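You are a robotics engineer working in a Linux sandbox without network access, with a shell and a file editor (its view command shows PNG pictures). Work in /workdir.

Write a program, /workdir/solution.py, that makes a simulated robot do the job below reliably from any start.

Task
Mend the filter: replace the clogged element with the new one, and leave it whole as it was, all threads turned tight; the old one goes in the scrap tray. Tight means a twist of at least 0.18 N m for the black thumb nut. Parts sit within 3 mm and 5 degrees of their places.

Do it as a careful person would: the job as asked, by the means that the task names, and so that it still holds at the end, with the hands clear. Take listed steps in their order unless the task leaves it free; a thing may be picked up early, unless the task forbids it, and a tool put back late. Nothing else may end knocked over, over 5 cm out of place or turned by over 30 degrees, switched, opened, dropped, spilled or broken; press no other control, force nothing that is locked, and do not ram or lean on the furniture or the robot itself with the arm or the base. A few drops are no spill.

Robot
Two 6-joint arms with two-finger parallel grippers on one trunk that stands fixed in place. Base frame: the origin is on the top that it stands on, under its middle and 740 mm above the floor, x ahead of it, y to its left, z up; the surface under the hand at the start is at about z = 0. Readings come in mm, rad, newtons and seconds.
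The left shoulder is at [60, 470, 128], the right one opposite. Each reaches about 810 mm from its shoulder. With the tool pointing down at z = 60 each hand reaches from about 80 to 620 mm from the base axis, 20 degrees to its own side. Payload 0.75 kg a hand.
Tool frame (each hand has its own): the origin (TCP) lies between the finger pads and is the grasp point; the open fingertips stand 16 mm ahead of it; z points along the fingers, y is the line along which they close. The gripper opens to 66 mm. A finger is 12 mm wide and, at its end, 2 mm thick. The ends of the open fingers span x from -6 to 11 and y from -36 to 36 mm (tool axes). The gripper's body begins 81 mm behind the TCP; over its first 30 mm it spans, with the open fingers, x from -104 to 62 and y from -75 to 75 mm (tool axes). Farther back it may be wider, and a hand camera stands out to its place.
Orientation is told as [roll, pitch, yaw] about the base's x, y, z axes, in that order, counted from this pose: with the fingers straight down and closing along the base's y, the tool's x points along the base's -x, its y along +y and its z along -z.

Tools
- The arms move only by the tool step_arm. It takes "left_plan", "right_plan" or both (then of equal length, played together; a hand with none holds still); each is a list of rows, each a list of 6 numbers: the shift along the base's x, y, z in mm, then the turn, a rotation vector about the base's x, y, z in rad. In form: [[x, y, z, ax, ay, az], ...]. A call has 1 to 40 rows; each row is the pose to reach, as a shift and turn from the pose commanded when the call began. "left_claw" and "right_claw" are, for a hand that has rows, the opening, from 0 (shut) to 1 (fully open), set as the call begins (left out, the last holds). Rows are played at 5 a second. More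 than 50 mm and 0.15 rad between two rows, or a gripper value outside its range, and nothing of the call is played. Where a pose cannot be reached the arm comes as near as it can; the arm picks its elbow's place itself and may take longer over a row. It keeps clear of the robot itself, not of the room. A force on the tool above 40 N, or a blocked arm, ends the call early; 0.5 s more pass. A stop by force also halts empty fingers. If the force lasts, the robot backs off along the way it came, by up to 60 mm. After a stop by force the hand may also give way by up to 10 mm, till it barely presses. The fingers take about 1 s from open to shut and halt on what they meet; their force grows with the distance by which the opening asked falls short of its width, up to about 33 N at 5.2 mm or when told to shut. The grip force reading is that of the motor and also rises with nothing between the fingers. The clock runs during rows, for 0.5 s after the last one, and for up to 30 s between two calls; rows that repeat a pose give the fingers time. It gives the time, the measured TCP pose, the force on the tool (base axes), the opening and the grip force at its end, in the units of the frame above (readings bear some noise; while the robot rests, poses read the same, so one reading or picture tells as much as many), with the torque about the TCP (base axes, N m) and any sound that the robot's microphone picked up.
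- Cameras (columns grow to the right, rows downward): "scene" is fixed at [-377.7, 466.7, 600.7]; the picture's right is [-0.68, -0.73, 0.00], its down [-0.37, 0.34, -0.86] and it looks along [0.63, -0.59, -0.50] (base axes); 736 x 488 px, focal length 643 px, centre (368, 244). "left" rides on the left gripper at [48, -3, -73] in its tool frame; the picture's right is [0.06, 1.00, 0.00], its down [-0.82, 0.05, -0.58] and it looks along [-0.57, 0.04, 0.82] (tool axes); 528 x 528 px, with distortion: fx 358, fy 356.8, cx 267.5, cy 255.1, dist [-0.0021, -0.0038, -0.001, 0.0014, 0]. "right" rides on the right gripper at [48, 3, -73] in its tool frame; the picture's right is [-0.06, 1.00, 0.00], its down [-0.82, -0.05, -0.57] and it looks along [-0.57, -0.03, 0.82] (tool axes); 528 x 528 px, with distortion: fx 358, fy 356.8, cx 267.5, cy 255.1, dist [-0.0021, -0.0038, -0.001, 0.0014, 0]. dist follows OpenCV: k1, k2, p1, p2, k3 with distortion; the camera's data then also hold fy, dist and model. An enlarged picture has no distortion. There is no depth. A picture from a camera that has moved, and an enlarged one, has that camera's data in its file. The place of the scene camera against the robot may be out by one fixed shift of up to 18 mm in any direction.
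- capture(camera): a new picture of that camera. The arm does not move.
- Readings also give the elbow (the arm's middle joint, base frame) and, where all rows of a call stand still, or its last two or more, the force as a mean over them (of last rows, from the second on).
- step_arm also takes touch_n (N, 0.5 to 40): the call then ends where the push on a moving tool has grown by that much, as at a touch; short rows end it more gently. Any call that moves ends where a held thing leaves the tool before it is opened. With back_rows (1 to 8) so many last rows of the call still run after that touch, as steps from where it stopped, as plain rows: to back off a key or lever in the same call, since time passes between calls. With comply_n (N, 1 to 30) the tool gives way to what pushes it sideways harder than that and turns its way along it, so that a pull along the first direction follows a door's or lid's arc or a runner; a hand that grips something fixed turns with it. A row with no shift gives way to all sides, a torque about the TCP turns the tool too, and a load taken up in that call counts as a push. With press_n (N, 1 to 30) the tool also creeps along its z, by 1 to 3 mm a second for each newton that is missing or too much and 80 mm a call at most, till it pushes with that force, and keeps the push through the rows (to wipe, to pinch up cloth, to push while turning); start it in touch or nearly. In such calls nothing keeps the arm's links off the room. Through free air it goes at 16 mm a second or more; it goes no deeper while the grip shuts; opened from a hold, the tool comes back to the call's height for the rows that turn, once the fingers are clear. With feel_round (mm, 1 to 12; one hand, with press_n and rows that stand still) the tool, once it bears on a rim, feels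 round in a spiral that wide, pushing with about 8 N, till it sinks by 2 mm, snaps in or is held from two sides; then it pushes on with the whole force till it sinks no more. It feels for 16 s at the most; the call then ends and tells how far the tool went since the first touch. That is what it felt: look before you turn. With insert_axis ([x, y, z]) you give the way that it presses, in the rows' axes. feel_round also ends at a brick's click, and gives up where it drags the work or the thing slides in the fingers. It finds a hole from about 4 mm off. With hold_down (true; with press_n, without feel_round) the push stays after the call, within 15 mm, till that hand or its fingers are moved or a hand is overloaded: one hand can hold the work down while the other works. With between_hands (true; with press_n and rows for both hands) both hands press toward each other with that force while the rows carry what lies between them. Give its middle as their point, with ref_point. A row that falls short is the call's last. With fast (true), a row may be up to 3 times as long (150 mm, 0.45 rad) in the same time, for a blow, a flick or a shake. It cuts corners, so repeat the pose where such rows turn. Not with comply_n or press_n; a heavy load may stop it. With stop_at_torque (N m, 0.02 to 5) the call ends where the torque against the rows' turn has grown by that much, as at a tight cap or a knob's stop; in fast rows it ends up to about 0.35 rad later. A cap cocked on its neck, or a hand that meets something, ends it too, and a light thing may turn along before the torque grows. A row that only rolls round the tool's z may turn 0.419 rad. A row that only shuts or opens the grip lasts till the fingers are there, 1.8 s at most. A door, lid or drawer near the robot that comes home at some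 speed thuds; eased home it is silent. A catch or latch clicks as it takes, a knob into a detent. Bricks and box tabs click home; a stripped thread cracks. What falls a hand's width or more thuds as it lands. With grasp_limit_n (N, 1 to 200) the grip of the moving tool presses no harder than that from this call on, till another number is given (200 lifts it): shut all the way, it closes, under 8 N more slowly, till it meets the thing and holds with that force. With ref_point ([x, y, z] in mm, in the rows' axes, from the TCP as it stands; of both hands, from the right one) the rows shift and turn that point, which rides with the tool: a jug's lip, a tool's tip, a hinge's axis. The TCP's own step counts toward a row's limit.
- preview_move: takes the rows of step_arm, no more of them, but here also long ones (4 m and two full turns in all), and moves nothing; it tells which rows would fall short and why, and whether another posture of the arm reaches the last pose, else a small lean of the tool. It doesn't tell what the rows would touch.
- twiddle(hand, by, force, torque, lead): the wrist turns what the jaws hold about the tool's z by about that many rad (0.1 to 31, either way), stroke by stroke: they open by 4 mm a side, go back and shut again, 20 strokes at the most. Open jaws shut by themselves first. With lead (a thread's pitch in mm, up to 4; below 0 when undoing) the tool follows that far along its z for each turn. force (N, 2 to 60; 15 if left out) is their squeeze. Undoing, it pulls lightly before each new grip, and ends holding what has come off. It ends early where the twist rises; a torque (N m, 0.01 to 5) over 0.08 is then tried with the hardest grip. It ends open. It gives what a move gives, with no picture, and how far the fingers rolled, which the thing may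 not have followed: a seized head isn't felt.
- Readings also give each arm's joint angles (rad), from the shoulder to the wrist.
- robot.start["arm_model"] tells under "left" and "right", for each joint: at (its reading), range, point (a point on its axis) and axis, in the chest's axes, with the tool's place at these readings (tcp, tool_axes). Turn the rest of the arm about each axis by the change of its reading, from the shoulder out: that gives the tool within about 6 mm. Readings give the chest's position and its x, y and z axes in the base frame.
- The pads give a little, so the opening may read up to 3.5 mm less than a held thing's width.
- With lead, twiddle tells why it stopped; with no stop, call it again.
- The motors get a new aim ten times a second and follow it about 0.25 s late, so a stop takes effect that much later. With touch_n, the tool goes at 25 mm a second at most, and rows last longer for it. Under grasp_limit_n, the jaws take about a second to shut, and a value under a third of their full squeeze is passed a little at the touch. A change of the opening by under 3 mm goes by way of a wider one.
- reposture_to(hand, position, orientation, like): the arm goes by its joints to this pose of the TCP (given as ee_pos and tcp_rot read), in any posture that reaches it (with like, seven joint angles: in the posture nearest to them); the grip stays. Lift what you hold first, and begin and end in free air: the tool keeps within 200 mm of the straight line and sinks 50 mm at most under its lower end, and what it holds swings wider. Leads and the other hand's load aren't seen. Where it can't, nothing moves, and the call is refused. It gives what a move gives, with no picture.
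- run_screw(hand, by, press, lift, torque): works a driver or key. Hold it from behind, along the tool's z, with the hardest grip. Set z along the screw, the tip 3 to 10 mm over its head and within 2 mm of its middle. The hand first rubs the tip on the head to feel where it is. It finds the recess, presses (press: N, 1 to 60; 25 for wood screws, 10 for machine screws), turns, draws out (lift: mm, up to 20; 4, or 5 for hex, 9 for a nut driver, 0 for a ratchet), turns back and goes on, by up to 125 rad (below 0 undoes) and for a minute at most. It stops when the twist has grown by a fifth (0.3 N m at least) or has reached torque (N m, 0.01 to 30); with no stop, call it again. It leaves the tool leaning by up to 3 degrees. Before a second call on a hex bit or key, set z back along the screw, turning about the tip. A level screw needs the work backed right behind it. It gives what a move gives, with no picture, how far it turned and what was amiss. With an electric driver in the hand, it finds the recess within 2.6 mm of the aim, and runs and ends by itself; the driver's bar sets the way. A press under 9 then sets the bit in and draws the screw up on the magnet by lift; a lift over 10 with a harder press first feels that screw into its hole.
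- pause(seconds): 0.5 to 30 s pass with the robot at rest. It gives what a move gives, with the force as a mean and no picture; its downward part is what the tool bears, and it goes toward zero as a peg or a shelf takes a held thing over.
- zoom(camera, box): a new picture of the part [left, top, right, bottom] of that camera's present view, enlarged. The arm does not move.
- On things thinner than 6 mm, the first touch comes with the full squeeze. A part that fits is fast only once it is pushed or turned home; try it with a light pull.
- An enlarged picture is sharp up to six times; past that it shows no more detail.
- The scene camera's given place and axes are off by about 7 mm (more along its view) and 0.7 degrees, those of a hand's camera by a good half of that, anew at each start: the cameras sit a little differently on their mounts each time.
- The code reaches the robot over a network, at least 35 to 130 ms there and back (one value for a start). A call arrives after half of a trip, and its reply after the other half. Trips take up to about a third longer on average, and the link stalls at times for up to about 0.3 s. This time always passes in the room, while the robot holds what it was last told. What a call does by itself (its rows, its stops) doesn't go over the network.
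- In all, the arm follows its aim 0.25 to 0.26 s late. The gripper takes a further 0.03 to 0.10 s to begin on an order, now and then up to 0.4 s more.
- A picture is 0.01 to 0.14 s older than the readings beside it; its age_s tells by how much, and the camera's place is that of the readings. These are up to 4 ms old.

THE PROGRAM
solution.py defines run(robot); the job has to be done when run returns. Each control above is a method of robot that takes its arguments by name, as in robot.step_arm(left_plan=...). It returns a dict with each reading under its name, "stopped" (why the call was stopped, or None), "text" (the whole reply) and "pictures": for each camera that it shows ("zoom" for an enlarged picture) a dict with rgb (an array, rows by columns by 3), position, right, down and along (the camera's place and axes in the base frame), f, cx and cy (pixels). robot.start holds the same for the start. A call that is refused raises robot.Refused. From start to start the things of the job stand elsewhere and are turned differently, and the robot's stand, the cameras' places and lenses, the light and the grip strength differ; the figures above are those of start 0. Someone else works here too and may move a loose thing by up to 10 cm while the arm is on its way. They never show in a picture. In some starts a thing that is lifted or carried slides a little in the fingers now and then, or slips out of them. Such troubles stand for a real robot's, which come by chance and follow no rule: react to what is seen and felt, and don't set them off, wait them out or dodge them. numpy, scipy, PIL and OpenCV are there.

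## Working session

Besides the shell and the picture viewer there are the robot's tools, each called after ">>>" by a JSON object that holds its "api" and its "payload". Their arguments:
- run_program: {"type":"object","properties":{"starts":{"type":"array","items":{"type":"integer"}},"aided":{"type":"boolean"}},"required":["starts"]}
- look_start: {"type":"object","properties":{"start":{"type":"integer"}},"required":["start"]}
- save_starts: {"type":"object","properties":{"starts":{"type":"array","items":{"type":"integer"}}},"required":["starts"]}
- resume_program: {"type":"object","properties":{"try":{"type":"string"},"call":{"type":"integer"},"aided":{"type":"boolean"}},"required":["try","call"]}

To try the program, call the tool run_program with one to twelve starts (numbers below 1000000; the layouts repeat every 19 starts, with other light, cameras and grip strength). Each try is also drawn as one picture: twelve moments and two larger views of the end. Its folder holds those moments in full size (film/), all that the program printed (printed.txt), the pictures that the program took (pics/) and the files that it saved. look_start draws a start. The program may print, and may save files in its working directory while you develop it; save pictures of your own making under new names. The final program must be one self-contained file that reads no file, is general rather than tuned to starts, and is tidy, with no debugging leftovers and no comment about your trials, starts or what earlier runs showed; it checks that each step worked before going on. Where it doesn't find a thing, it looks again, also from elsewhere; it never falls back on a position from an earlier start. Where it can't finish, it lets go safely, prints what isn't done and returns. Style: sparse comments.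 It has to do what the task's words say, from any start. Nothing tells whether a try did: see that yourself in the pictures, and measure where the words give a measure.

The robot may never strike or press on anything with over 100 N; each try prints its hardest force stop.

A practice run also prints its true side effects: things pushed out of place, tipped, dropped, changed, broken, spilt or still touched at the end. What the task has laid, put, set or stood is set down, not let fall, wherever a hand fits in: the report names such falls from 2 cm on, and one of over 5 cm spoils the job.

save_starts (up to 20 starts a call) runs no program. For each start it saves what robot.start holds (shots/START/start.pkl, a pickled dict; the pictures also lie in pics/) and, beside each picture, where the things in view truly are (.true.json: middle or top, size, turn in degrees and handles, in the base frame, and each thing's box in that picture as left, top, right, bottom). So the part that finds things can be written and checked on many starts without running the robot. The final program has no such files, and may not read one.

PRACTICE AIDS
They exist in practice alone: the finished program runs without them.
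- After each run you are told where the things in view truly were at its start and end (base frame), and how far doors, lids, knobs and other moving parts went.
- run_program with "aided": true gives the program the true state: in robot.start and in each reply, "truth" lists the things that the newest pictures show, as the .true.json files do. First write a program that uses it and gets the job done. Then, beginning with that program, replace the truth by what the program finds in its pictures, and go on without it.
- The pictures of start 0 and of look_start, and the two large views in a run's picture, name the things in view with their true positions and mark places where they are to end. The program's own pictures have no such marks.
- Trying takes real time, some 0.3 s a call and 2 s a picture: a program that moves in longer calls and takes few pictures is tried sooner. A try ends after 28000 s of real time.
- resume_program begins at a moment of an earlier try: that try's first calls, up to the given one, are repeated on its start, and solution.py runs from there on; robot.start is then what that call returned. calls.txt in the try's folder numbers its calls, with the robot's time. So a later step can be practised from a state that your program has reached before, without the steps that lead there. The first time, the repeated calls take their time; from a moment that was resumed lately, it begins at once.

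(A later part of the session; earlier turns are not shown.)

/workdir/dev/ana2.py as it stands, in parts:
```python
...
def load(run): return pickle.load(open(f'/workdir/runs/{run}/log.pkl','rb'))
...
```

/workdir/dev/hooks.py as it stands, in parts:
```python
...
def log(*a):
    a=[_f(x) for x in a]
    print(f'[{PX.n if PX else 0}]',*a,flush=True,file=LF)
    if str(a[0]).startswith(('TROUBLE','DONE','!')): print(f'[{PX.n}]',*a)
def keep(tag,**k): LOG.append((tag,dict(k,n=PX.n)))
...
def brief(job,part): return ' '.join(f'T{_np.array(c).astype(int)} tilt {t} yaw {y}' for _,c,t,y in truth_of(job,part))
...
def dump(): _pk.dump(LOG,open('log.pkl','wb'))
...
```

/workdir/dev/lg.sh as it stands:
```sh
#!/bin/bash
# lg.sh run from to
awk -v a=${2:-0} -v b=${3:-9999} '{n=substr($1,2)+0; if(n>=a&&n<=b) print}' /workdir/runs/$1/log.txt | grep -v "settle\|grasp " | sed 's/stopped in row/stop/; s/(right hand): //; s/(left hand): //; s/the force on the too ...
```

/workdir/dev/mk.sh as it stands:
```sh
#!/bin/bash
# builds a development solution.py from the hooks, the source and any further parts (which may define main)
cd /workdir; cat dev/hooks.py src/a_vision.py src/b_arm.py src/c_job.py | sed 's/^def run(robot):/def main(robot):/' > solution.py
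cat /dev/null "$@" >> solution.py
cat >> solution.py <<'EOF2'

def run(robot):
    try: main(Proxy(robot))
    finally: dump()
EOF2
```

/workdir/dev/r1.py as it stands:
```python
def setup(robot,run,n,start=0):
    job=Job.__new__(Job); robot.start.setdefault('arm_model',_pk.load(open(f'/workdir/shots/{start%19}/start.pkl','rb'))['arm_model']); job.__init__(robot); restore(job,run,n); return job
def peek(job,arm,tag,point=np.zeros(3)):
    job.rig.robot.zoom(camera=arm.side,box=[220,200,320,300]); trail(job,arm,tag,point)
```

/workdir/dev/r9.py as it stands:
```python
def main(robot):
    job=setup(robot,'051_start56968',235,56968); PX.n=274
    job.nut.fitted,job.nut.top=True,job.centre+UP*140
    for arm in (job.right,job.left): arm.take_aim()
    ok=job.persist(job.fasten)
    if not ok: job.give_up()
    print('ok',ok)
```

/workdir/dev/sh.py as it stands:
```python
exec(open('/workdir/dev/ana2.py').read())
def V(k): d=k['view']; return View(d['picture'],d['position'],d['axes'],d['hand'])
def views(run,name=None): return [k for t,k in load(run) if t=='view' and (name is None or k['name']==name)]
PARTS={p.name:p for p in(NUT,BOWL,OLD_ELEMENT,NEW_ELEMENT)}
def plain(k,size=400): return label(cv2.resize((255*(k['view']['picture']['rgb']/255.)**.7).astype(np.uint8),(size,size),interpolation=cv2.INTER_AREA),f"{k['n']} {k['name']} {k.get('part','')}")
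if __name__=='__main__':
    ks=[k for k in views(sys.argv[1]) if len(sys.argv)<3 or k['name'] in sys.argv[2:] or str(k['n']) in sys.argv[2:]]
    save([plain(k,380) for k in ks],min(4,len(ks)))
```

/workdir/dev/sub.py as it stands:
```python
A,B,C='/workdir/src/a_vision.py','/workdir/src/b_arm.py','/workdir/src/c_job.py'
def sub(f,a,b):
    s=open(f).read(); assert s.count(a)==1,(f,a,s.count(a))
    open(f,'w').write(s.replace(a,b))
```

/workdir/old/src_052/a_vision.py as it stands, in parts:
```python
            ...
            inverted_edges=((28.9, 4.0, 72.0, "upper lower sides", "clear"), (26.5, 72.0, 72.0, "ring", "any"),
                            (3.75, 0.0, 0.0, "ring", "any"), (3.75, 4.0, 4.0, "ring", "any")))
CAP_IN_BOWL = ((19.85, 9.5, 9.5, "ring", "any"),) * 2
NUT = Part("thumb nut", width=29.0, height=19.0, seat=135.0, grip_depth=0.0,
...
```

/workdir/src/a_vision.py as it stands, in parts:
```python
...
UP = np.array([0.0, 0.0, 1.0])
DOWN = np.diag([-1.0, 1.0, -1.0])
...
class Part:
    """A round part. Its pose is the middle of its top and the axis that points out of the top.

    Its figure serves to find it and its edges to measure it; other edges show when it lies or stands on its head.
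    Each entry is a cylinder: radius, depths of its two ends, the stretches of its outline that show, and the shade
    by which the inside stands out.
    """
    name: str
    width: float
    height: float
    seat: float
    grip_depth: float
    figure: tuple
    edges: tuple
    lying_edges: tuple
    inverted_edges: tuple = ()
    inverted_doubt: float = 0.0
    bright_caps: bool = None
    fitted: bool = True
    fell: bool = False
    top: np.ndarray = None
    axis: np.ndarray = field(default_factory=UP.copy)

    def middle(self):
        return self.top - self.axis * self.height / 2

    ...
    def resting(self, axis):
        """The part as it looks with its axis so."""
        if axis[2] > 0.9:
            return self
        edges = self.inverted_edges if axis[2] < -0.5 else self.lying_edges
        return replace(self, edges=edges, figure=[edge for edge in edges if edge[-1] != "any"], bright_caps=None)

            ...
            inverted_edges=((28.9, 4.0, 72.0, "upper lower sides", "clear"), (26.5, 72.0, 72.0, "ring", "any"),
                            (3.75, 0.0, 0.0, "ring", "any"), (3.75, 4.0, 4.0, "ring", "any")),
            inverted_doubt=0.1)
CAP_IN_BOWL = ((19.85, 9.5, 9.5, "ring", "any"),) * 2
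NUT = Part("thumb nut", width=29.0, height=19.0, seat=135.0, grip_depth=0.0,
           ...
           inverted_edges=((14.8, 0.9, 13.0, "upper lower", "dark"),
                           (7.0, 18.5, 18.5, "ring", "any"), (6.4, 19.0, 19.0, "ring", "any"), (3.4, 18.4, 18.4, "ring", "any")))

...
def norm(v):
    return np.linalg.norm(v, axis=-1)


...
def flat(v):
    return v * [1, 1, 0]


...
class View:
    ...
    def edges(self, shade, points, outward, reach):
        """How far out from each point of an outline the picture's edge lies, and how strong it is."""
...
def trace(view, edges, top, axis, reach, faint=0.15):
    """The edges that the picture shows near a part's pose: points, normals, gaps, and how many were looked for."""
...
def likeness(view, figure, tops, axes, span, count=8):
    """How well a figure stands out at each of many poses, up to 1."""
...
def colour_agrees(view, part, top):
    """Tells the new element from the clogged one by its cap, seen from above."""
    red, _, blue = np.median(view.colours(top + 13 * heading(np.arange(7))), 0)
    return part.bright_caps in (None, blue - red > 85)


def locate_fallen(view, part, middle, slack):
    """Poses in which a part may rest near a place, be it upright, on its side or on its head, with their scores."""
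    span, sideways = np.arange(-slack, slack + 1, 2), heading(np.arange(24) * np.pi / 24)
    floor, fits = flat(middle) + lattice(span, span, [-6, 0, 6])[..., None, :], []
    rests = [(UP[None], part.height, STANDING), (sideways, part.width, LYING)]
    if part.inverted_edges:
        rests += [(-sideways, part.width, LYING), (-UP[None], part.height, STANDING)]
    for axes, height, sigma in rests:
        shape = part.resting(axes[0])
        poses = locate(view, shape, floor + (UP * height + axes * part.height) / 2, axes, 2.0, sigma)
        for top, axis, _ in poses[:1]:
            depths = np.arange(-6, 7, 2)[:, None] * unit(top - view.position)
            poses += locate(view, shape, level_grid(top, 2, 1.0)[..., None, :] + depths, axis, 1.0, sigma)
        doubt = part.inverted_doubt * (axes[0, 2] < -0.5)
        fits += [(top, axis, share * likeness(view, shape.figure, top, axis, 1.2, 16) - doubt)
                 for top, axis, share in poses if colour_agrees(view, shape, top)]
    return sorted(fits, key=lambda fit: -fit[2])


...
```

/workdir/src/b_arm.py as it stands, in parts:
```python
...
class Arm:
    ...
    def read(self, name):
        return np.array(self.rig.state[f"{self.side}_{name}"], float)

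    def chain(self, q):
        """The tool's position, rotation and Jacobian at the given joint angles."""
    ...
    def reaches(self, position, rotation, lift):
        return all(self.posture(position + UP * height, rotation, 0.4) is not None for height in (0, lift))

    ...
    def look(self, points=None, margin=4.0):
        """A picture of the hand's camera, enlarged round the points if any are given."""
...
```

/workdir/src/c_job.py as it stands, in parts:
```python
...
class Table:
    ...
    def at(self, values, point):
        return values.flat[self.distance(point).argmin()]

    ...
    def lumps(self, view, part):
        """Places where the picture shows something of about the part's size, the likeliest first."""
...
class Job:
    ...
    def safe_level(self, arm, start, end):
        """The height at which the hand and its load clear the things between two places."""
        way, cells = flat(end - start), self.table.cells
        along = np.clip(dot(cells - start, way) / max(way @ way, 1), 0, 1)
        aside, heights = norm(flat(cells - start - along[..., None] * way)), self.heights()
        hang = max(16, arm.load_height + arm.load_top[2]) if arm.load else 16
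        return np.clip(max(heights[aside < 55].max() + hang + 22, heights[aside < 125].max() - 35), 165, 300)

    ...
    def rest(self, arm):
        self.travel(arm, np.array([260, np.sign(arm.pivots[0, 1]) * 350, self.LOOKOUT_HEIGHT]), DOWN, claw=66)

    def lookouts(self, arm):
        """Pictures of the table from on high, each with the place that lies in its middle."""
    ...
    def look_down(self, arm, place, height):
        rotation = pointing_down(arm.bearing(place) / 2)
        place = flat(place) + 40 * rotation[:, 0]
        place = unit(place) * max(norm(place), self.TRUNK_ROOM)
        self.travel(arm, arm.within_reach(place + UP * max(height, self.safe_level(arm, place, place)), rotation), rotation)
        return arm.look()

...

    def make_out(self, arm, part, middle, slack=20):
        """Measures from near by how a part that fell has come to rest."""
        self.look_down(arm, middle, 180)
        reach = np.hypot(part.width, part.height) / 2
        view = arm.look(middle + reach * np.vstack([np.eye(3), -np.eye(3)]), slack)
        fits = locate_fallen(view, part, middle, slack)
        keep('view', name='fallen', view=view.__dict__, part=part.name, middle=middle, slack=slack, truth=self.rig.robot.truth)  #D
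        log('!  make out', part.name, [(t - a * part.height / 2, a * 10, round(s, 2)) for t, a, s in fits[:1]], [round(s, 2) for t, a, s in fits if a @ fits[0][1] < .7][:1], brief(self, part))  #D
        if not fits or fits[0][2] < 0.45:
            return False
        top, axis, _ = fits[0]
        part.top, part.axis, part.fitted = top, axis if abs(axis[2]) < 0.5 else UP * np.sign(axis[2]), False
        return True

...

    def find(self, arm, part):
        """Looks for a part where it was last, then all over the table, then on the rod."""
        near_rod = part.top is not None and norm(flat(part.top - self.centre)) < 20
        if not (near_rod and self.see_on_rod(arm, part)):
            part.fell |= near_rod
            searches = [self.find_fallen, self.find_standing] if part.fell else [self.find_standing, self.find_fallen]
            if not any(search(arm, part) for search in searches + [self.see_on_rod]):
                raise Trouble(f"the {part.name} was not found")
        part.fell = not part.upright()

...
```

View /workdir/pics/m.png

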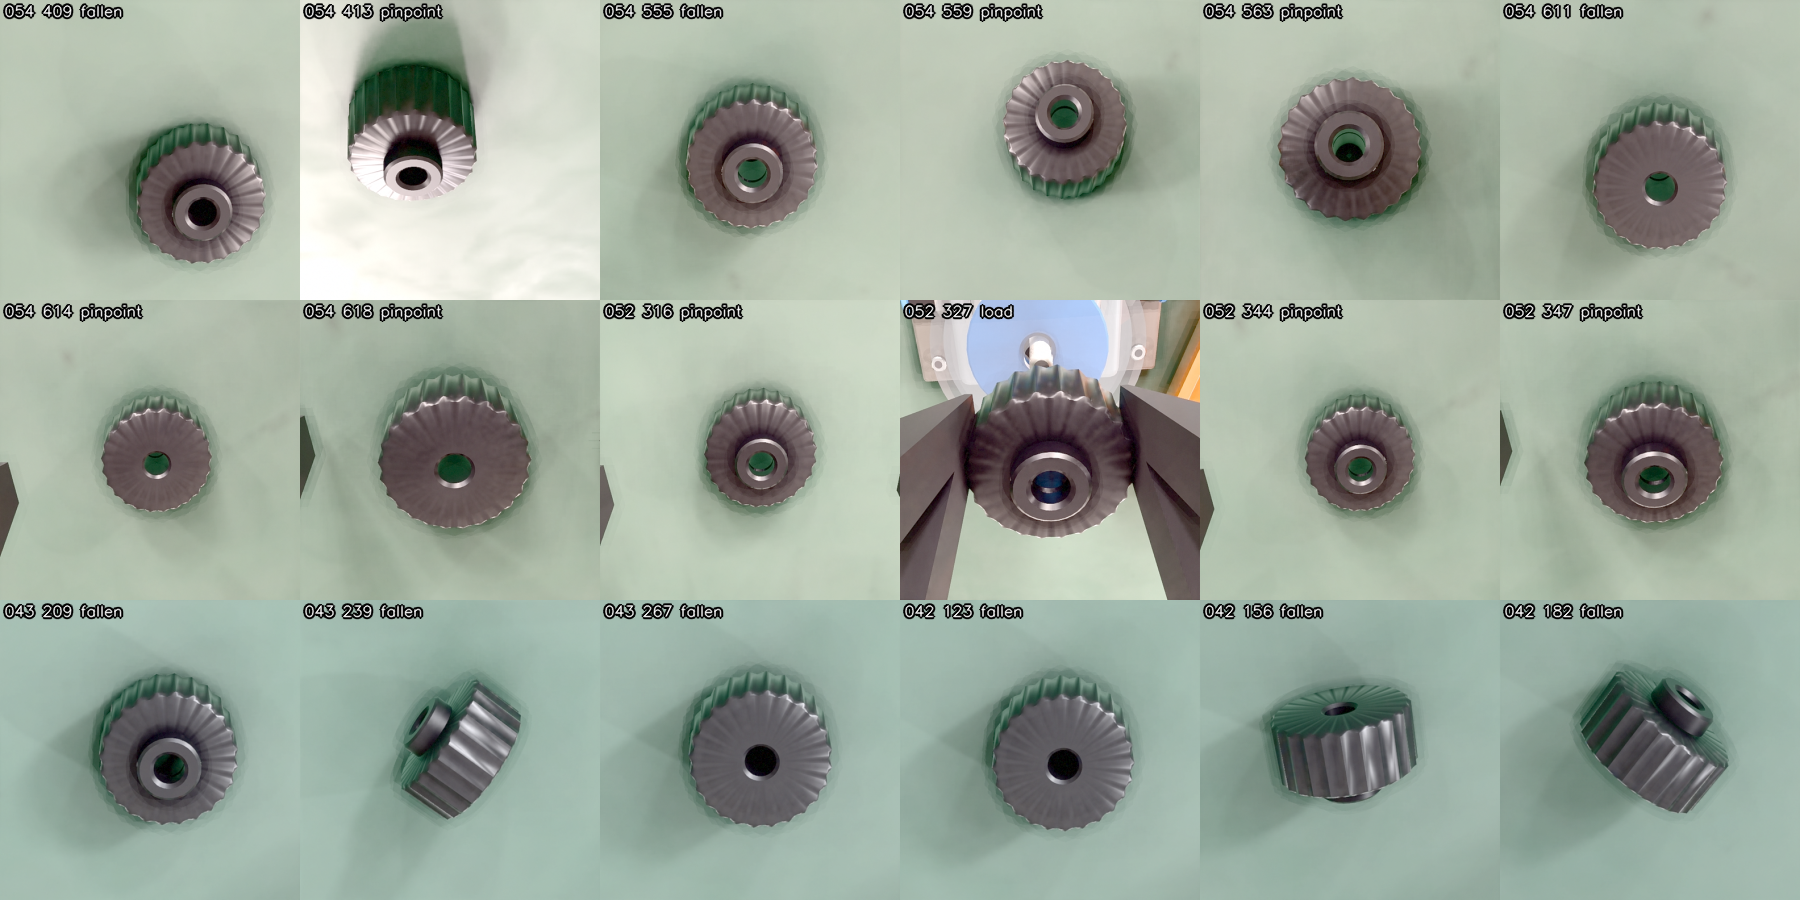

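```bash
cd /workdir && cat > dev/t99.py <<'E'
exec(open('/workdir/dev/sh.py').read().split("if __name__")[0])
import glob,os
sel=[]
for run,ns in [('054_start56968',[409,555,611]),('043_start65',[209,267]),('042_start65',[123])]:
    sel+=[(run,k) for k in views(run,'fallen') if k['n'] in ns]
for run in ['041_start65','039_start65','035_start64','051_start58069','051_start62473','051_start65776']:
    sel+=[(run,k) for k in views(run,'fallen')]
pickle.dump(sel,open('/tmp/fallen.pkl','wb'))
for run,k in sel:
    v=V(k); part=PARTS[k['part']]; fits=locate_fallen(v,part,k['middle'],k['slack'])
    if not fits or fits[0][2]<.35 or abs(fits[0][1][2])<.5: continue
    out=[]
    for sign in (1,-1):
        f=[f for f in fits if f[1][2]*sign>.5][:1]
        if not f: continue
        top,axis,s=f[0]; shape=part.resting(axis)
        per=[]
        for e in shape.edges:
            _,_,g,w=trace(v,[e],top,axis,1.2,.25); per.append(np.sum(abs(g)<.45)/max(w,1))
        out.append(f"{sign:+d} {s:.2f} {np.round(per,2)} lk {np.round([likeness(v,[e],top,axis,.6,16) for e in shape.edges],2)}")
    print(run[:3],k['n'],k['part']); print('   '+'\n   '.join(out))
E
OMP_NUM_THREADS=1 python3 dev/t99.py
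```

```text
054 409 thumb nut
   +1 0.42 [0.67 0.56 0.64 0.81] lk [0.43 0.96 1.   1.  ]
   -1 0.46 [0.58 0.67 0.42 0.5 ] lk [0.6  0.93 0.92 0.7 ]
054 555 thumb nut
   +1 0.53 [0.78 0.72 0.75 0.78] lk [0.54 0.85 1.   0.98]
   -1 0.55 [0.85 0.92 0.75 0.69] lk [0.47 1.   1.   1.  ]
054 611 thumb nut
   +1 0.55 [0.89 0.86 0.64 0.78] lk [0.49 0.95 1.   0.98]
   -1 0.37 [0.6  0.47 0.56 0.5 ] lk [0.51 0.32 0.38 0.47]
043 209 thumb nut
   +1 0.45 [0.69 0.64 0.58 0.83] lk [0.44 0.87 1.   1.  ]
   -1 0.60 [0.78 0.83 0.94 0.86] lk [0.62 1.   1.   1.  ]
043 267 thumb nut
   +1 0.54 [0.94 0.83 0.72 0.72] lk [0.65 0.85 1.   1.  ]
   -1 0.26 [0.43 0.5  0.44 0.39] lk [0.43 0.41 0.41 0.28]
042 123 thumb nut
   +1 0.53 [0.92 0.86 0.78 0.75] lk [0.64 0.96 1.   0.98]
   -1 0.43 [0.76 0.39 0.69 0.53] lk [0.68 0.38 0.48 0.51]
041 146 thumb nut
   +1 0.58 [0.89 0.92 0.67 0.86] lk [0.61 0.92 1.   1.  ]
   -1 0.38 [0.75 0.53 0.58 0.31] lk [0.69 0.39 0.45 0.73]
041 176 thumb nut
   +1 0.59 [0.83 0.92 0.72 0.83] lk [0.54 0.9  1.   0.98]
   -1 0.46 [0.82 0.61 0.72 0.44] lk [0.6  0.35 0.46 0.73]
041 204 thumb nut
   +1 0.60 [0.86 0.83 0.64 0.92] lk [0.76 0.86 1.   1.  ]
   -1 0.44 [0.71 0.56 0.61 0.39] lk [0.67 0.34 0.43 0.52]
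041 215 thumb nut
   +1 0.62 [0.92 0.83 0.67 0.89] lk [0.75 0.95 1.   1.  ]
   -1 0.46 [0.75 0.58 0.58 0.44] lk [0.76 0.39 0.45 0.63]
041 226 thumb nut
   +1 0.61 [0.92 0.83 0.61 0.89] lk [0.77 0.9  1.   1.  ]
   -1 0.47 [0.64 0.56 0.56 0.64] lk [0.67 0.46 0.5  0.49]
041 237 thumb nut
   +1 0.62 [0.89 0.83 0.67 0.89] lk [0.75 0.95 1.   1.  ]
   -1 0.46 [0.81 0.56 0.61 0.39] lk [0.66 0.36 0.43 0.54]
041 254 thumb nut
   +1 0.63 [0.92 0.86 0.64 0.92] lk [0.71 0.93 1.   1.  ]
   -1 0.45 [0.75 0.61 0.5  0.33] lk [0.69 0.37 0.47 0.64]
039 182 bowl
   +1 0.47 [0.42 0.75 0.06 0.33 0.94 1.  ] lk [0.51 0.99 0.08 0.34 1.   0.95]
   -1 0.70 [1.   0.83 0.64 0.81] lk [0.94 0.57 0.78 0.84]
039 232 bowl
   +1 0.71 [0.86 1.   0.83 0.89 1.   0.83] lk [0.79 0.93 0.51 0.57 1.   0.85]
   -1 0.44 [1.   0.19 0.   0.06] lk [0.98 0.38 0.08 0.13]
035 188 bowl
   +1 0.62 [0.75 1.   0.89 1.   0.97 0.78] lk [0.72 0.98 0.74 0.87 1.   0.88]
   -1 0.46 [1.   0.28 0.17 0.  ] lk [0.96 0.56 0.23 0.04]
051 218 bowl
   +1 0.52 [0.72 1.   0.94 0.97 0.86 0.36] lk [0.51 0.77 0.72 0.55 1.   0.72]
   -1 0.46 [1.   0.47 0.14 0.  ] lk [0.91 0.36 0.1  0.08]
051 232 bowl
   +1 0.63 [0.81 1.   0.97 0.94 0.94 0.81] lk [0.62 0.82 0.62 0.49 1.   0.85]
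   -1 0.42 [1.   0.28 0.   0.  ] lk [0.93 0.37 0.05 0.05]
051 259 bowl
   +1 0.62 [0.78 1.   0.86 0.83 1.   0.83] lk [0.8  0.97 0.52 0.78 1.   0.84]
   -1 0.45 [1.   0.31 0.08 0.06] lk [0.93 0.4  0.19 0.06]
051 116 bowl
   +1 0.50 [0.78 1.   0.97 0.83 0.89 0.58] lk [0.48 0.75 0.65 0.37 1.   0.82]
   -1 0.40 [1.   0.42 0.   0.  ] lk [0.84 0.28 0.04 0.03]
051 129 bowl
   +1 0.60 [0.89 1.   0.86 0.64 1.   1.  ] lk [0.63 0.85 0.47 0.34 1.   0.88]
   -1 0.41 [1.   0.25 0.17 0.  ] lk [0.9  0.32 0.2  0.05]
```

```bash
cd /workdir && python3 - <<'E'
exec(open('/workdir/dev/sub.py').read())
sub(A, '''    inverted_doubt: float = 0.0
''', '')
sub(A, '''(3.75, 0.0, 0.0, "ring", "any"), (3.75, 4.0, 4.0, "ring", "any")),
            inverted_doubt=0.1)
''', '''(3.75, 0.0, 0.0, "ring", "any"), (3.75, 4.0, 4.0, "ring", "any")))
''')
sub(A, '''(7.0, 18.5, 18.5, "ring", "any"), (6.4, 19.0, 19.0, "ring", "any"), (3.4, 18.4, 18.4, "ring", "any")))''',
       '''(3.4, 18.4, 18.4, "ring", "any"), (6.4, 19.0, 19.0, "ring", "any"), (7.0, 18.5, 18.5, "ring", "any")))''')
sub(A, '''    Each entry is a cylinder: radius, depths of its two ends, the stretches of its outline that show, and the shade
    by which the inside stands out.
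''', '''    Each entry is a cylinder: radius, depths of its two ends, the stretches of its outline that show, and the shade
    by which the inside stands out. The last of the inverted edges tells best which way up it stands.
''')
sub(A, '''        doubt = part.inverted_doubt * (axes[0, 2] < -0.5)
        fits += [(top, axis, share * likeness(view, shape.figure, top, axis, 1.2, 16) - doubt)
                 for top, axis, share in poses if colour_agrees(view, shape, top)]
''', '''        for top, axis, share in poses:
            if axis[2] < -0.5:
                share *= 0.5 + 0.7 * likeness(view, shape.edges[-1:], top, axis, 0.6, 16)
            if colour_agrees(view, shape, top):
                fits.append((top, axis, share * likeness(view, shape.figure, top, axis, 1.2, 16)))
''')
s=open(C).read()
a=s.index('    def make_out(self'); b=s.index('    def find(self, arm, part):')
s=s[:a]+'''    def size_up(self, arm, part, middle, slack=20):
        """The likeliest top and axis of a part that fell near a place, seen from where the hand is, and the score."""
        reach = np.hypot(part.width, part.height) / 2
        view = arm.look(middle + reach * np.vstack([np.eye(3), -np.eye(3)]), slack)
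        fits = locate_fallen(view, part, middle, slack)
        keep('view', name='fallen', view=view.__dict__, part=part.name, middle=middle, slack=slack, truth=self.rig.robot.truth)  #D
        log('   size up', part.name, middle, [(t - a * part.height / 2, a * 10, round(s, 2)) for t, a, s in fits[:1]], [round(s, 2) for t, a, s in fits if a @ fits[0][1] < .7][:1], brief(self, part))  #D
        return fits[0] if fits else (None, None, 0.0)

    def make_out(self, arm, part, middle):
        """Measures from near by how a part that fell has come to rest."""
        self.look_down(arm, middle, 180)
        top, axis, score = self.size_up(arm, part, middle)
        log('!  make out', part.name, middle, round(score, 2), axis)  #D
        if score < 0.45:
            return False
        part.top, part.axis, part.fitted = top, axis if abs(axis[2]) < 0.5 else UP * np.sign(axis[2]), False
        return True

    def find_fallen(self, arm, part):
        """Sizes up the lumps on the table from afar, and goes only to those that resemble the part."""
        known = [self.centre] + [other.top for other in self.parts if other is not part and other.top is not None]
        views = (view for view, _ in self.lookouts(arm))
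        for view in views if part.top is None else itertools.chain([self.look_down(arm, part.top, 250)], views):
            places, heights = [], self.heights(part)
            for place in self.table.lumps(view, part):
                low = self.table.at(self.table.state, place) and self.table.at(heights, place) < 60
                if (low and self.safe_level(arm, place, place) < 200 and arm.reaches(place, DOWN, 150)
                        and norm(flat(place - (known + places))).min() > 20):
                    places.append(place)
            scores = np.array([self.size_up(arm, part, place)[2] for place in places])
            for best in np.argsort(-scores)[:np.sum(scores > 0.25)]:
                known.append(places[best])
                if self.make_out(arm, part, places[best]):
                    return True
        return False

'''+s[b:]
open(C,'w').write(s)
E
cat > dev/t100.py <<'E'
exec(open('/workdir/dev/sh.py').read().split("if __name__")[0])
for run,k in pickle.load(open('/tmp/fallen.pkl','rb')):
    v=V(k); part=PARTS[k['part']]; fits=locate_fallen(v,part,k['middle'],k['slack'])
    if fits: print(run[:3],k['n'],k['part'],fits[0][1].round(1),round(fits[0][2],2),[round(s, 2) for t, a, s in fits if a @ fits[0][1] < .7][:1])
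E
OMP_NUM_THREADS=1 python3 dev/t100.py; cat dev/mkd.sh; ls dev/*.py | grep -v "/t[0-9]"; dev/mk.sh dev/r1.py dev/r9.py
```

```text
054 409 thumb nut [ 0.  0. -1.] 0.53 [np.float64(0.42)]
054 555 thumb nut [ 0. -0. -1.] 0.66 [np.float64(0.53)]
054 611 thumb nut [0. 0. 1.] 0.55 [np.float64(0.45)]
043 209 thumb nut [ 0. -0. -1.] 0.72 [np.float64(0.45)]
043 267 thumb nut [0. 0. 1.] 0.54 [np.float64(0.34)]
042 123 thumb nut [0. 0. 1.] 0.53 [np.float64(0.39)]
041 146 thumb nut [0. 0. 1.] 0.58 [np.float64(0.36)]
041 176 thumb nut [0. 0. 1.] 0.59 [np.float64(0.41)]
041 201 thumb nut [ 0.  0. -1.] 0.0 []
041 204 thumb nut [ 0. -0.  1.] 0.6 [np.float64(0.39)]
041 215 thumb nut [ 0. -0.  1.] 0.62 [np.float64(0.36)]
041 226 thumb nut [ 0. -0.  1.] 0.61 [np.float64(0.39)]
041 237 thumb nut [ 0. -0.  1.] 0.62 [np.float64(0.36)]
041 254 thumb nut [ 0. -0.  1.] 0.63 [np.float64(0.39)]
039 147 bowl [-0.9  0.5 -0. ] 0.86 [np.float64(0.43)]
039 182 bowl [-0.  0. -1.] 0.87 [np.float64(0.47)]
039 206 bowl [1. 0. 0.] 0.82 [np.float64(0.44)]
039 232 bowl [ 0. -0.  1.] 0.71 [np.float64(0.32)]
039 271 clogged element [-0.9  0.3  0. ] 0.59 [np.float64(0.11)]
039 299 clogged element [-0.7  0.7  0. ] 0.69 [np.float64(0.2)]
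035 137 bowl [-0.6 -0.8 -0. ] 0.84 [np.float64(0.41)]
035 140 bowl [-0.6 -0.8 -0. ] 0.8 [np.float64(0.36)]
035 161 bowl [ 0.3 -1.   0. ] 0.79 [np.float64(0.54)]
035 164 bowl [ 0.3 -1.   0. ] 0.86 [np.float64(0.29)]
035 188 bowl [-0.  0.  1.] 0.62 [np.float64(0.3)]
035 215 new element [ 1.   0.3 -0. ] 0.62 []
035 218 new element [ 1.   0.3 -0. ] 0.61 []
035 241 new element [-0.  1. -0.] 0.62 []
035 244 new element [-0.  1. -0.] 0.6 []
035 268 new element [-0.  1. -0.] 0.61 []
035 271 new element [-0.  1. -0.] 0.61 []
035 288 new element [-0.  1. -0.] 0.61 []
035 291 new element [-0.  1. -0.] 0.6 []
035 308 new element [-0.  1. -0.] 0.62 []
035 311 new element [-0.  1.  0.] 0.61 []
051 214 bowl [-0.  -1.   0.1] 0.3 [np.float64(0.16)]
051 218 bowl [0. 0. 1.] 0.52 [np.float64(0.31)]
051 229 bowl [-0. -1. -0.] 0.41 [np.float64(0.23)]
051 232 bowl [0. 0. 1.] 0.63 [np.float64(0.28)]
051 209 bowl [-0.1 -1.  -0. ] 0.76 [np.float64(0.5)]
051 232 bowl [-1. -0. -0.] 0.81 [np.float64(0.37)]
051 259 bowl [ 0. -0.  1.] 0.62 [np.float64(0.3)]
051 116 bowl [-0.  0.  1.] 0.5 [np.float64(0.26)]
051 129 bowl [-0.  0.  1.] 0.6 [np.float64(0.27)]
cd /workdir; dev/mk.sh dev/r1.py dev/drop.py dev/cfg.py; sed -i 's/patience = 14/patience = 8/' solution.py
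dev/an1.py
dev/an2.py
dev/an3.py
dev/an4.py
dev/ana.py
dev/ana2.py
dev/cfg.py
dev/cfg2.py
dev/core.py
dev/data.py
dev/devutil.py
dev/drop.py
dev/ds.py
dev/e5.py
dev/e6.py
dev/e7.py
dev/exp1.py
dev/exp2.py
dev/exp3.py
dev/exp4.py
dev/fing.py
dev/geo1.py
dev/geo2.py
dev/geo3.py
dev/geo4.py
dev/geo5.py
dev/hooks.py
dev/lib.py
dev/loc.py
dev/m1.py
dev/m2.py
dev/mont.py
dev/moved.py
dev/plot.py
dev/r1.py
dev/r2.py
dev/r9.py
dev/reach.py
dev/sh.py
dev/slack.py
dev/slides.py
dev/slip.py
dev/stat.py
dev/sub.py
dev/v1.py
dev/v2.py
```

>>> {"api": "resume_program", "payload": {"try": "051_start56968", "call": 274}}

```text
start 56968: the program ran to its end; ended at 1149 s after 289 calls; force stops 0; side effects: none; picture: runs/055_start56968/film.png
truly, at the start (base frame, mm): element middle [70.0, -129.0, 28.0], turned -120.0 degrees; clear filter bowl middle [105.0, -10.0, 80.0], turned -90.0 degrees; black thumb nut middle [105.0, -10.0, 126.0], turned -90.0 degrees; clogged element middle [105.0, -10.0, 79.0], turned -90.0 degrees; scrap tray top [137.0, 131.0, 4.0], turned -107.0 degrees; filter leaflet middle [458.0, -15.0, 133.0], turned -98.0 degrees; scrap tray middle [137.0, 131.0, 18.0], turned -107.0 degrees
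truly, at the end (base frame, mm): element middle [106.0, -11.0, 79.0], turned -60.0 degrees; clear filter bowl middle [105.0, -11.0, 80.0], turned -93.0 degrees; black thumb nut middle [105.0, -10.0, 125.0], turned 117.0 degrees; clogged element middle [139.0, 132.0, 32.0], turned -120.0 degrees; scrap tray top [137.0, 131.0, 4.0], turned -107.0 degrees; small yellow-capped cup middle [311.0, 560.0, 79.0], turned 169.0 degrees; medium yellow-capped cup middle [283.0, 625.0, 84.0], turned 95.0 degrees; scrap tray middle [137.0, 131.0, 18.0], turned -107.0 degrees; filter leaflet middle [458.0, -15.0, 133.0], turned -98.0 degrees
[298] !  make out thumb nut [135.0 -50.0 14.5] 0.17 [-0.8 0.6 -0.0]
[310] !  make out thumb nut [95.0 -55.0 14.5] 0.23 [-1.0 -0.1 -0.0]
[365] !  make out thumb nut [-100.0 -285.0 14.5] 0.69 [0.0 -0.0 -1.0]
[374] ! trouble the grip missed the thumb nut
Looking again: the grip missed the thumb nut.
[390] !  make out thumb nut [-120.0 -275.0 14.5] 0.50 [-0.0 0.0 -1.0]
[420] !  make out thumb nut [185.0 -110.0 14.5] 0.62 [-0.0 -0.0 -1.0]
[452] !  make out thumb nut [160.0 -130.0 14.5] 0.77 [0.9 0.4 -0.0]
[487] !  make out thumb nut [185.0 -110.0 14.5] 0.55 [0.0 -0.0 1.0]
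ok True
```

```bash
cd /workdir && dev/lg.sh 055_start56968 286 392 | grep -v "spot\|lumps" | cut -c1-130; cat dev/drop.py dev/cfg.py
```

```text
[287] filter 4 [-0.2 0.4 0.4] [0.1 0.0 -0.0] 0.04
[288] pinpoint thumb nut [-5.8 -0.9 143.3] 0.68 
[291] size up thumb nut [205.0 60.0 14.5] [182.3 52.3 12.9] [-4.9 -8.7 0.0] 0.05 0.04 
[292] size up thumb nut [350.0 -30.0 14.5] [379.2 -13.6 9.9] [7.6 -6.5 -0.2] 0.09 0.06 
[293] size up thumb nut [135.0 -50.0 14.5] [112.5 -45.0 16.9] [1.5 -9.9 -0.1] 0.26 0.14 
[294] size up thumb nut [75.0 -55.0 14.5] [80.3 -44.0 6.4] [-0.0 -10.0 -0.1] 0.18 0.17 
[295] size up thumb nut [100.0 70.0 14.5] [86.0 83.2 8.9] [8.8 4.7 0.0] 0.13 0.10 
[298] size up thumb nut [135.0 -50.0 14.5] [123.4 -30.6 22.8] [-8.2 5.8 -0.1] 0.17 0.16 
[298] ! make out thumb nut [135.0 -50.0 14.5] 0.17 [-0.8 0.6 -0.0]
[301] size up thumb nut [555.0 -350.0 14.5] [536.8 -342.6 17.1] [6.3 -7.7 -0.2] 0.03 0.03 
[302] size up thumb nut [520.0 -330.0 14.5] [511.7 -326.2 19.4] [-9.4 3.5 -0.0] 0.08 0.04 
[303] size up thumb nut [95.0 -55.0 14.5] [95.7 -53.3 15.0] [-0.2 -10.0 0.4] 0.42 0.41 
[304] size up thumb nut [490.0 -310.0 14.5] [484.7 -310.1 19.2] [8.5 -5.2 0.1] 0.06 0.06 
[305] size up thumb nut [130.0 40.0 14.5] [116.5 61.3 11.2] [-0.9 -9.9 -0.9] 0.13 0.11 
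[306] size up thumb nut [100.0 45.0 14.5] [100.5 64.8 5.8] [-0.0 -0.1 -10.0] 0.15 0.12 
[307] size up thumb nut [335.0 -190.0 14.5] [357.2 -179.2 23.7] [10.0 0.2 0.0] 0.12 0.11 
[310] size up thumb nut [95.0 -55.0 14.5] [102.3 -36.7 1.9] [-9.9 -1.2 -0.0] 0.23 0.20 
[310] ! make out thumb nut [95.0 -55.0 14.5] 0.23 [-1.0 -0.1 -0.0]
[313] size up thumb nut [210.0 60.0 14.5] 
[314] size up thumb nut [345.0 -150.0 14.5] [349.1 -154.2 11.7] [-8.5 5.3 -0.1] 0.08 0.07 
[317] size up thumb nut [415.0 -450.0 14.5] [417.7 -456.1 18.8] [8.5 -5.2 0.1] 0.07 0.06 
[318] size up thumb nut [130.0 25.0 14.5] [115.7 19.3 7.7] [5.0 8.7 -0.1] 0.17 0.16 
[319] size up thumb nut [60.0 -55.0 14.5] [75.8 -38.5 25.8] [-1.5 -9.9 0.6] 0.14 0.14 
[320] size up thumb nut [335.0 -185.0 14.5] [355.5 -167.9 20.0] [0.2 10.0 0.4] 0.11 0.08 
[323] size up thumb nut [340.0 -190.0 14.5] [361.1 -175.2 11.8] [9.9 1.0 -0.7] 0.13 0.08 
[324] size up thumb nut [530.0 -450.0 14.5] [532.9 -455.2 19.7] [8.7 -5.0 0.3] 0.06 0.06 
[325] size up thumb nut [350.0 -80.0 14.5] [362.0 -69.7 28.3] [9.9 1.0 -0.9] 0.15 0.07 
[328] size up thumb nut [345.0 -110.0 14.5] [327.9 -104.5 7.6] [-5.1 -8.6 0.2] 0.06 0.03 
[329] size up thumb nut [340.0 -195.0 14.5] [336.0 -209.1 25.6] [-9.5 -3.1 -0.2] 0.13 0.12 
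[330] size up thumb nut [380.0 -205.0 14.5] [359.0 -198.0 9.4] [9.9 1.1 -0.1] 0.14 0.10 
[331] size up thumb nut [340.0 -150.0 14.5] [348.5 -171.8 21.8] [0.7 10.0 0.1] 0.14 0.07 
[332] size up thumb nut [425.0 -205.0 14.5] [412.9 -207.1 9.4] [-4.8 8.8 0.1] 0.05 0.03 
[335] size up thumb nut [45.0 -140.0 14.5] 
[336] size up thumb nut [350.0 -25.0 14.5] [365.1 -7.5 14.9] [3.1 9.5 0.0] 0.14 0.12 
[337] size up thumb nut [115.0 40.0 14.5] [131.7 21.3 22.2] [8.5 -5.2 0.2] 0.20 0.16 
[338] size up thumb nut [70.0 -60.0 14.5] [89.4 -49.7 19.3] [-9.8 2.1 -0.0] 0.23 0.11 
[339] size up thumb nut [210.0 55.0 14.5] [194.3 69.0 14.5] [9.9 -1.3 0.4] 0.06 0.03 
[340] size up thumb nut [25.0 -75.0 14.5] [38.5 -56.3 15.1] [0.1 -0.0 -10.0] 0.09 0.09 
[341] size up thumb nut [70.0 -120.0 14.5] 
[342] size up thumb nut [340.0 -180.0 14.5] [353.9 -179.1 14.6] [9.3 3.7 -0.4] 0.10 0.07 
[343] size up thumb nut [130.0 -10.0 14.5] [136.7 4.9 21.3] [-0.1 -10.0 -0.4] 0.20 0.17 
[346] size up thumb nut [200.0 65.0 14.5] [200.6 59.1 27.6] [9.7 -2.3 -0.8] 0.07 0.05 
[347] size up thumb nut [515.0 -235.0 14.5] [495.9 -221.0 12.2] [-8.9 4.5 -0.4] 0.11 0.11 
[350] size up thumb nut [345.0 -190.0 14.5] [338.3 -190.6 8.8] [6.1 7.9 -0.1] 0.10 0.06 
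[351] size up thumb nut [-55.0 -240.0 14.5] 
[352] size up thumb nut [-15.0 -230.0 14.5] 
[353] size up thumb nut [-40.0 -255.0 14.5] [-60.7 -273.0 21.3] [-7.9 6.2 -0.1] 0.01 0.00 
[354] size up thumb nut [450.0 -450.0 14.5] [467.5 -458.8 18.9] [7.3 -6.8 0.1] 0.07 0.06 
[358] size up thumb nut [-100.0 -285.0 14.5] [-95.0 -276.4 19.7] [0.2 -0.3 -10.0] 0.47 0.47 
[359] size up thumb nut [-75.0 -105.0 14.5] 
[360] size up thumb nut [55.0 -55.0 14.5] [35.7 -34.6 22.5] [-9.9 -1.6 0.4] 0.19 0.15 
[361] size up thumb nut [90.0 -25.0 14.5] [90.1 -31.7 -1.1] [-0.2 0.1 -10.0] 0.32 0.27 
[365] size up thumb nut [-100.0 -285.0 14.5] [-106.8 -272.4 22.0] [0.2 -0.1 -10.0] 0.69 0.46 
[365] ! make out thumb nut [-100.0 -285.0 14.5] 0.69 [0.0 -0.0 -1.0]
[365] rotation [-177.6 34.4] 20.00
[369] pinpoint thumb nut [-97.2 -264.1 11.2] 0.68 
[372] pinpoint thumb nut [-99.5 -262.2 6.7] 0.57 
[374] ! trouble the grip missed the thumb nut
[382] size up thumb nut [-120.0 -275.0 14.5] [-116.4 -275.3 24.6] [0.2 0.0 -10.0] 0.48 0.40 
[383] size up thumb nut [310.0 -75.0 14.5] [322.6 -63.3 13.1] [5.7 -8.2 0.7] 0.08 0.06 
[384] size up thumb nut [285.0 -90.0 14.5] [285.3 -93.7 9.1] [-7.9 -6.1 -0.1] 0.06 0.05 
[385] size up thumb nut [245.0 -115.0 14.5] [263.3 -109.0 8.3] [8.7 5.0 0.1] 0.07 0.06 
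[386] size up thumb nut [120.0 -45.0 14.5] [104.6 -23.1 9.3] [3.5 -9.4 0.5] 0.26 0.17 
[387] size up thumb nut [145.0 20.0 14.5] [126.5 42.2 14.9] [-8.2 -5.8 0.1] 0.24 0.21 
[390] size up thumb nut [-120.0 -275.0 14.5] [-117.6 -274.0 16.9] [-0.0 0.3 -10.0] 0.50 0.48 
[390] ! make out thumb nut [-120.0 -275.0 14.5] 0.50 [-0.0 0.0 -1.0]
[390] rotation [2.4 -0.0] 49.00
def inject(job,part,yaw,which,seed):
    arm=job.left if part is job.old else job.right
    job.find(arm,part); job.take(arm,part)
    spots=list(itertools.islice((s for s in job.free_spots(arm,part) if s[0]>180),4)); spot=spots[min(which,len(spots)-1)]
    r=pointing_down(yaw,1.0); low=(r@(arm.load_top-arm.load_axis*part.height))[2]-part.width/2*.84
    job.travel(arm,spot+UP*max(18-low,42),r)
    job.rig.step(**{arm.side+'_plan':[[0]*6]*8,arm.side+'_claw':1.}); part.fell=True; arm.unload(); arm.rise(60)
    job.rig.robot.zoom(camera='scene',box=[100,50,700,448]); log('! dropped',part.name,brief(job,part))
def flip(job,part):
    real=job.make_out
    def flipped(arm,part,*a):
        ok=real(arm,part,*a)
        if ok: part.top,part.axis=part.top-part.axis*part.height,-part.axis
        return ok
    job.make_out=flipped; pin=job.pinpoint
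    def pinned(arm,part,*a):
        part.top,part.axis=part.top-part.axis*part.height,-part.axis
        ok=pin(arm,part,*a); part.top,part.axis=part.top-part.axis*part.height,-part.axis
        return ok
    job.pinpoint=pinned
    def step():
        job.let_go(job.right); part.fell=True; job.find(job.right,part)
        if part.upright(): return True
        was=part.lying(); job.turn_up(job.right,part)
        return was and job.last_tipped
    job.persist(step)
    del job.make_out, job.pinpoint; part.fell=True; log('! flipped',brief(job,part))
def main(robot):
    run,n,start=RUN
    job=setup(robot,run,n,start)
    for a in(job.left,job.right): a.load_height=None
    g=job.grasp
    def grasp(arm,part,up=UP): job.last_tipped=abs(up[2])<.5; g(arm,part,up)
    job.grasp=grasp
    for i,(name,yaw,which,fl) in enumerate(DROPS):
        part=getattr(job,name)
        if part is job.old: job.persist(job.hand_over)
        try: which is None or inject(job,part,yaw,which,start+i)
        except Trouble as e: log('! inject',e)
        if fl: flip(job,part)
        ok=job.persist(job.discard if part is job.old else lambda: job.remove(part)); log('! result',ok,part.name,brief(job,part),'t',job.rig.state['t'])
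        if not ok: break
RUN=('037_start200',190,200); SLIPS=[('bowl',-58,[3,2,0]),('bowl',22,[-3,3,0]),('bowl',22,[10,-12,0])]
```

```bash
cd /workdir && cp -r src old/src_055 && dev/mk.sh && python3 -m py_compile solution.py
```

```text
(no output)
```

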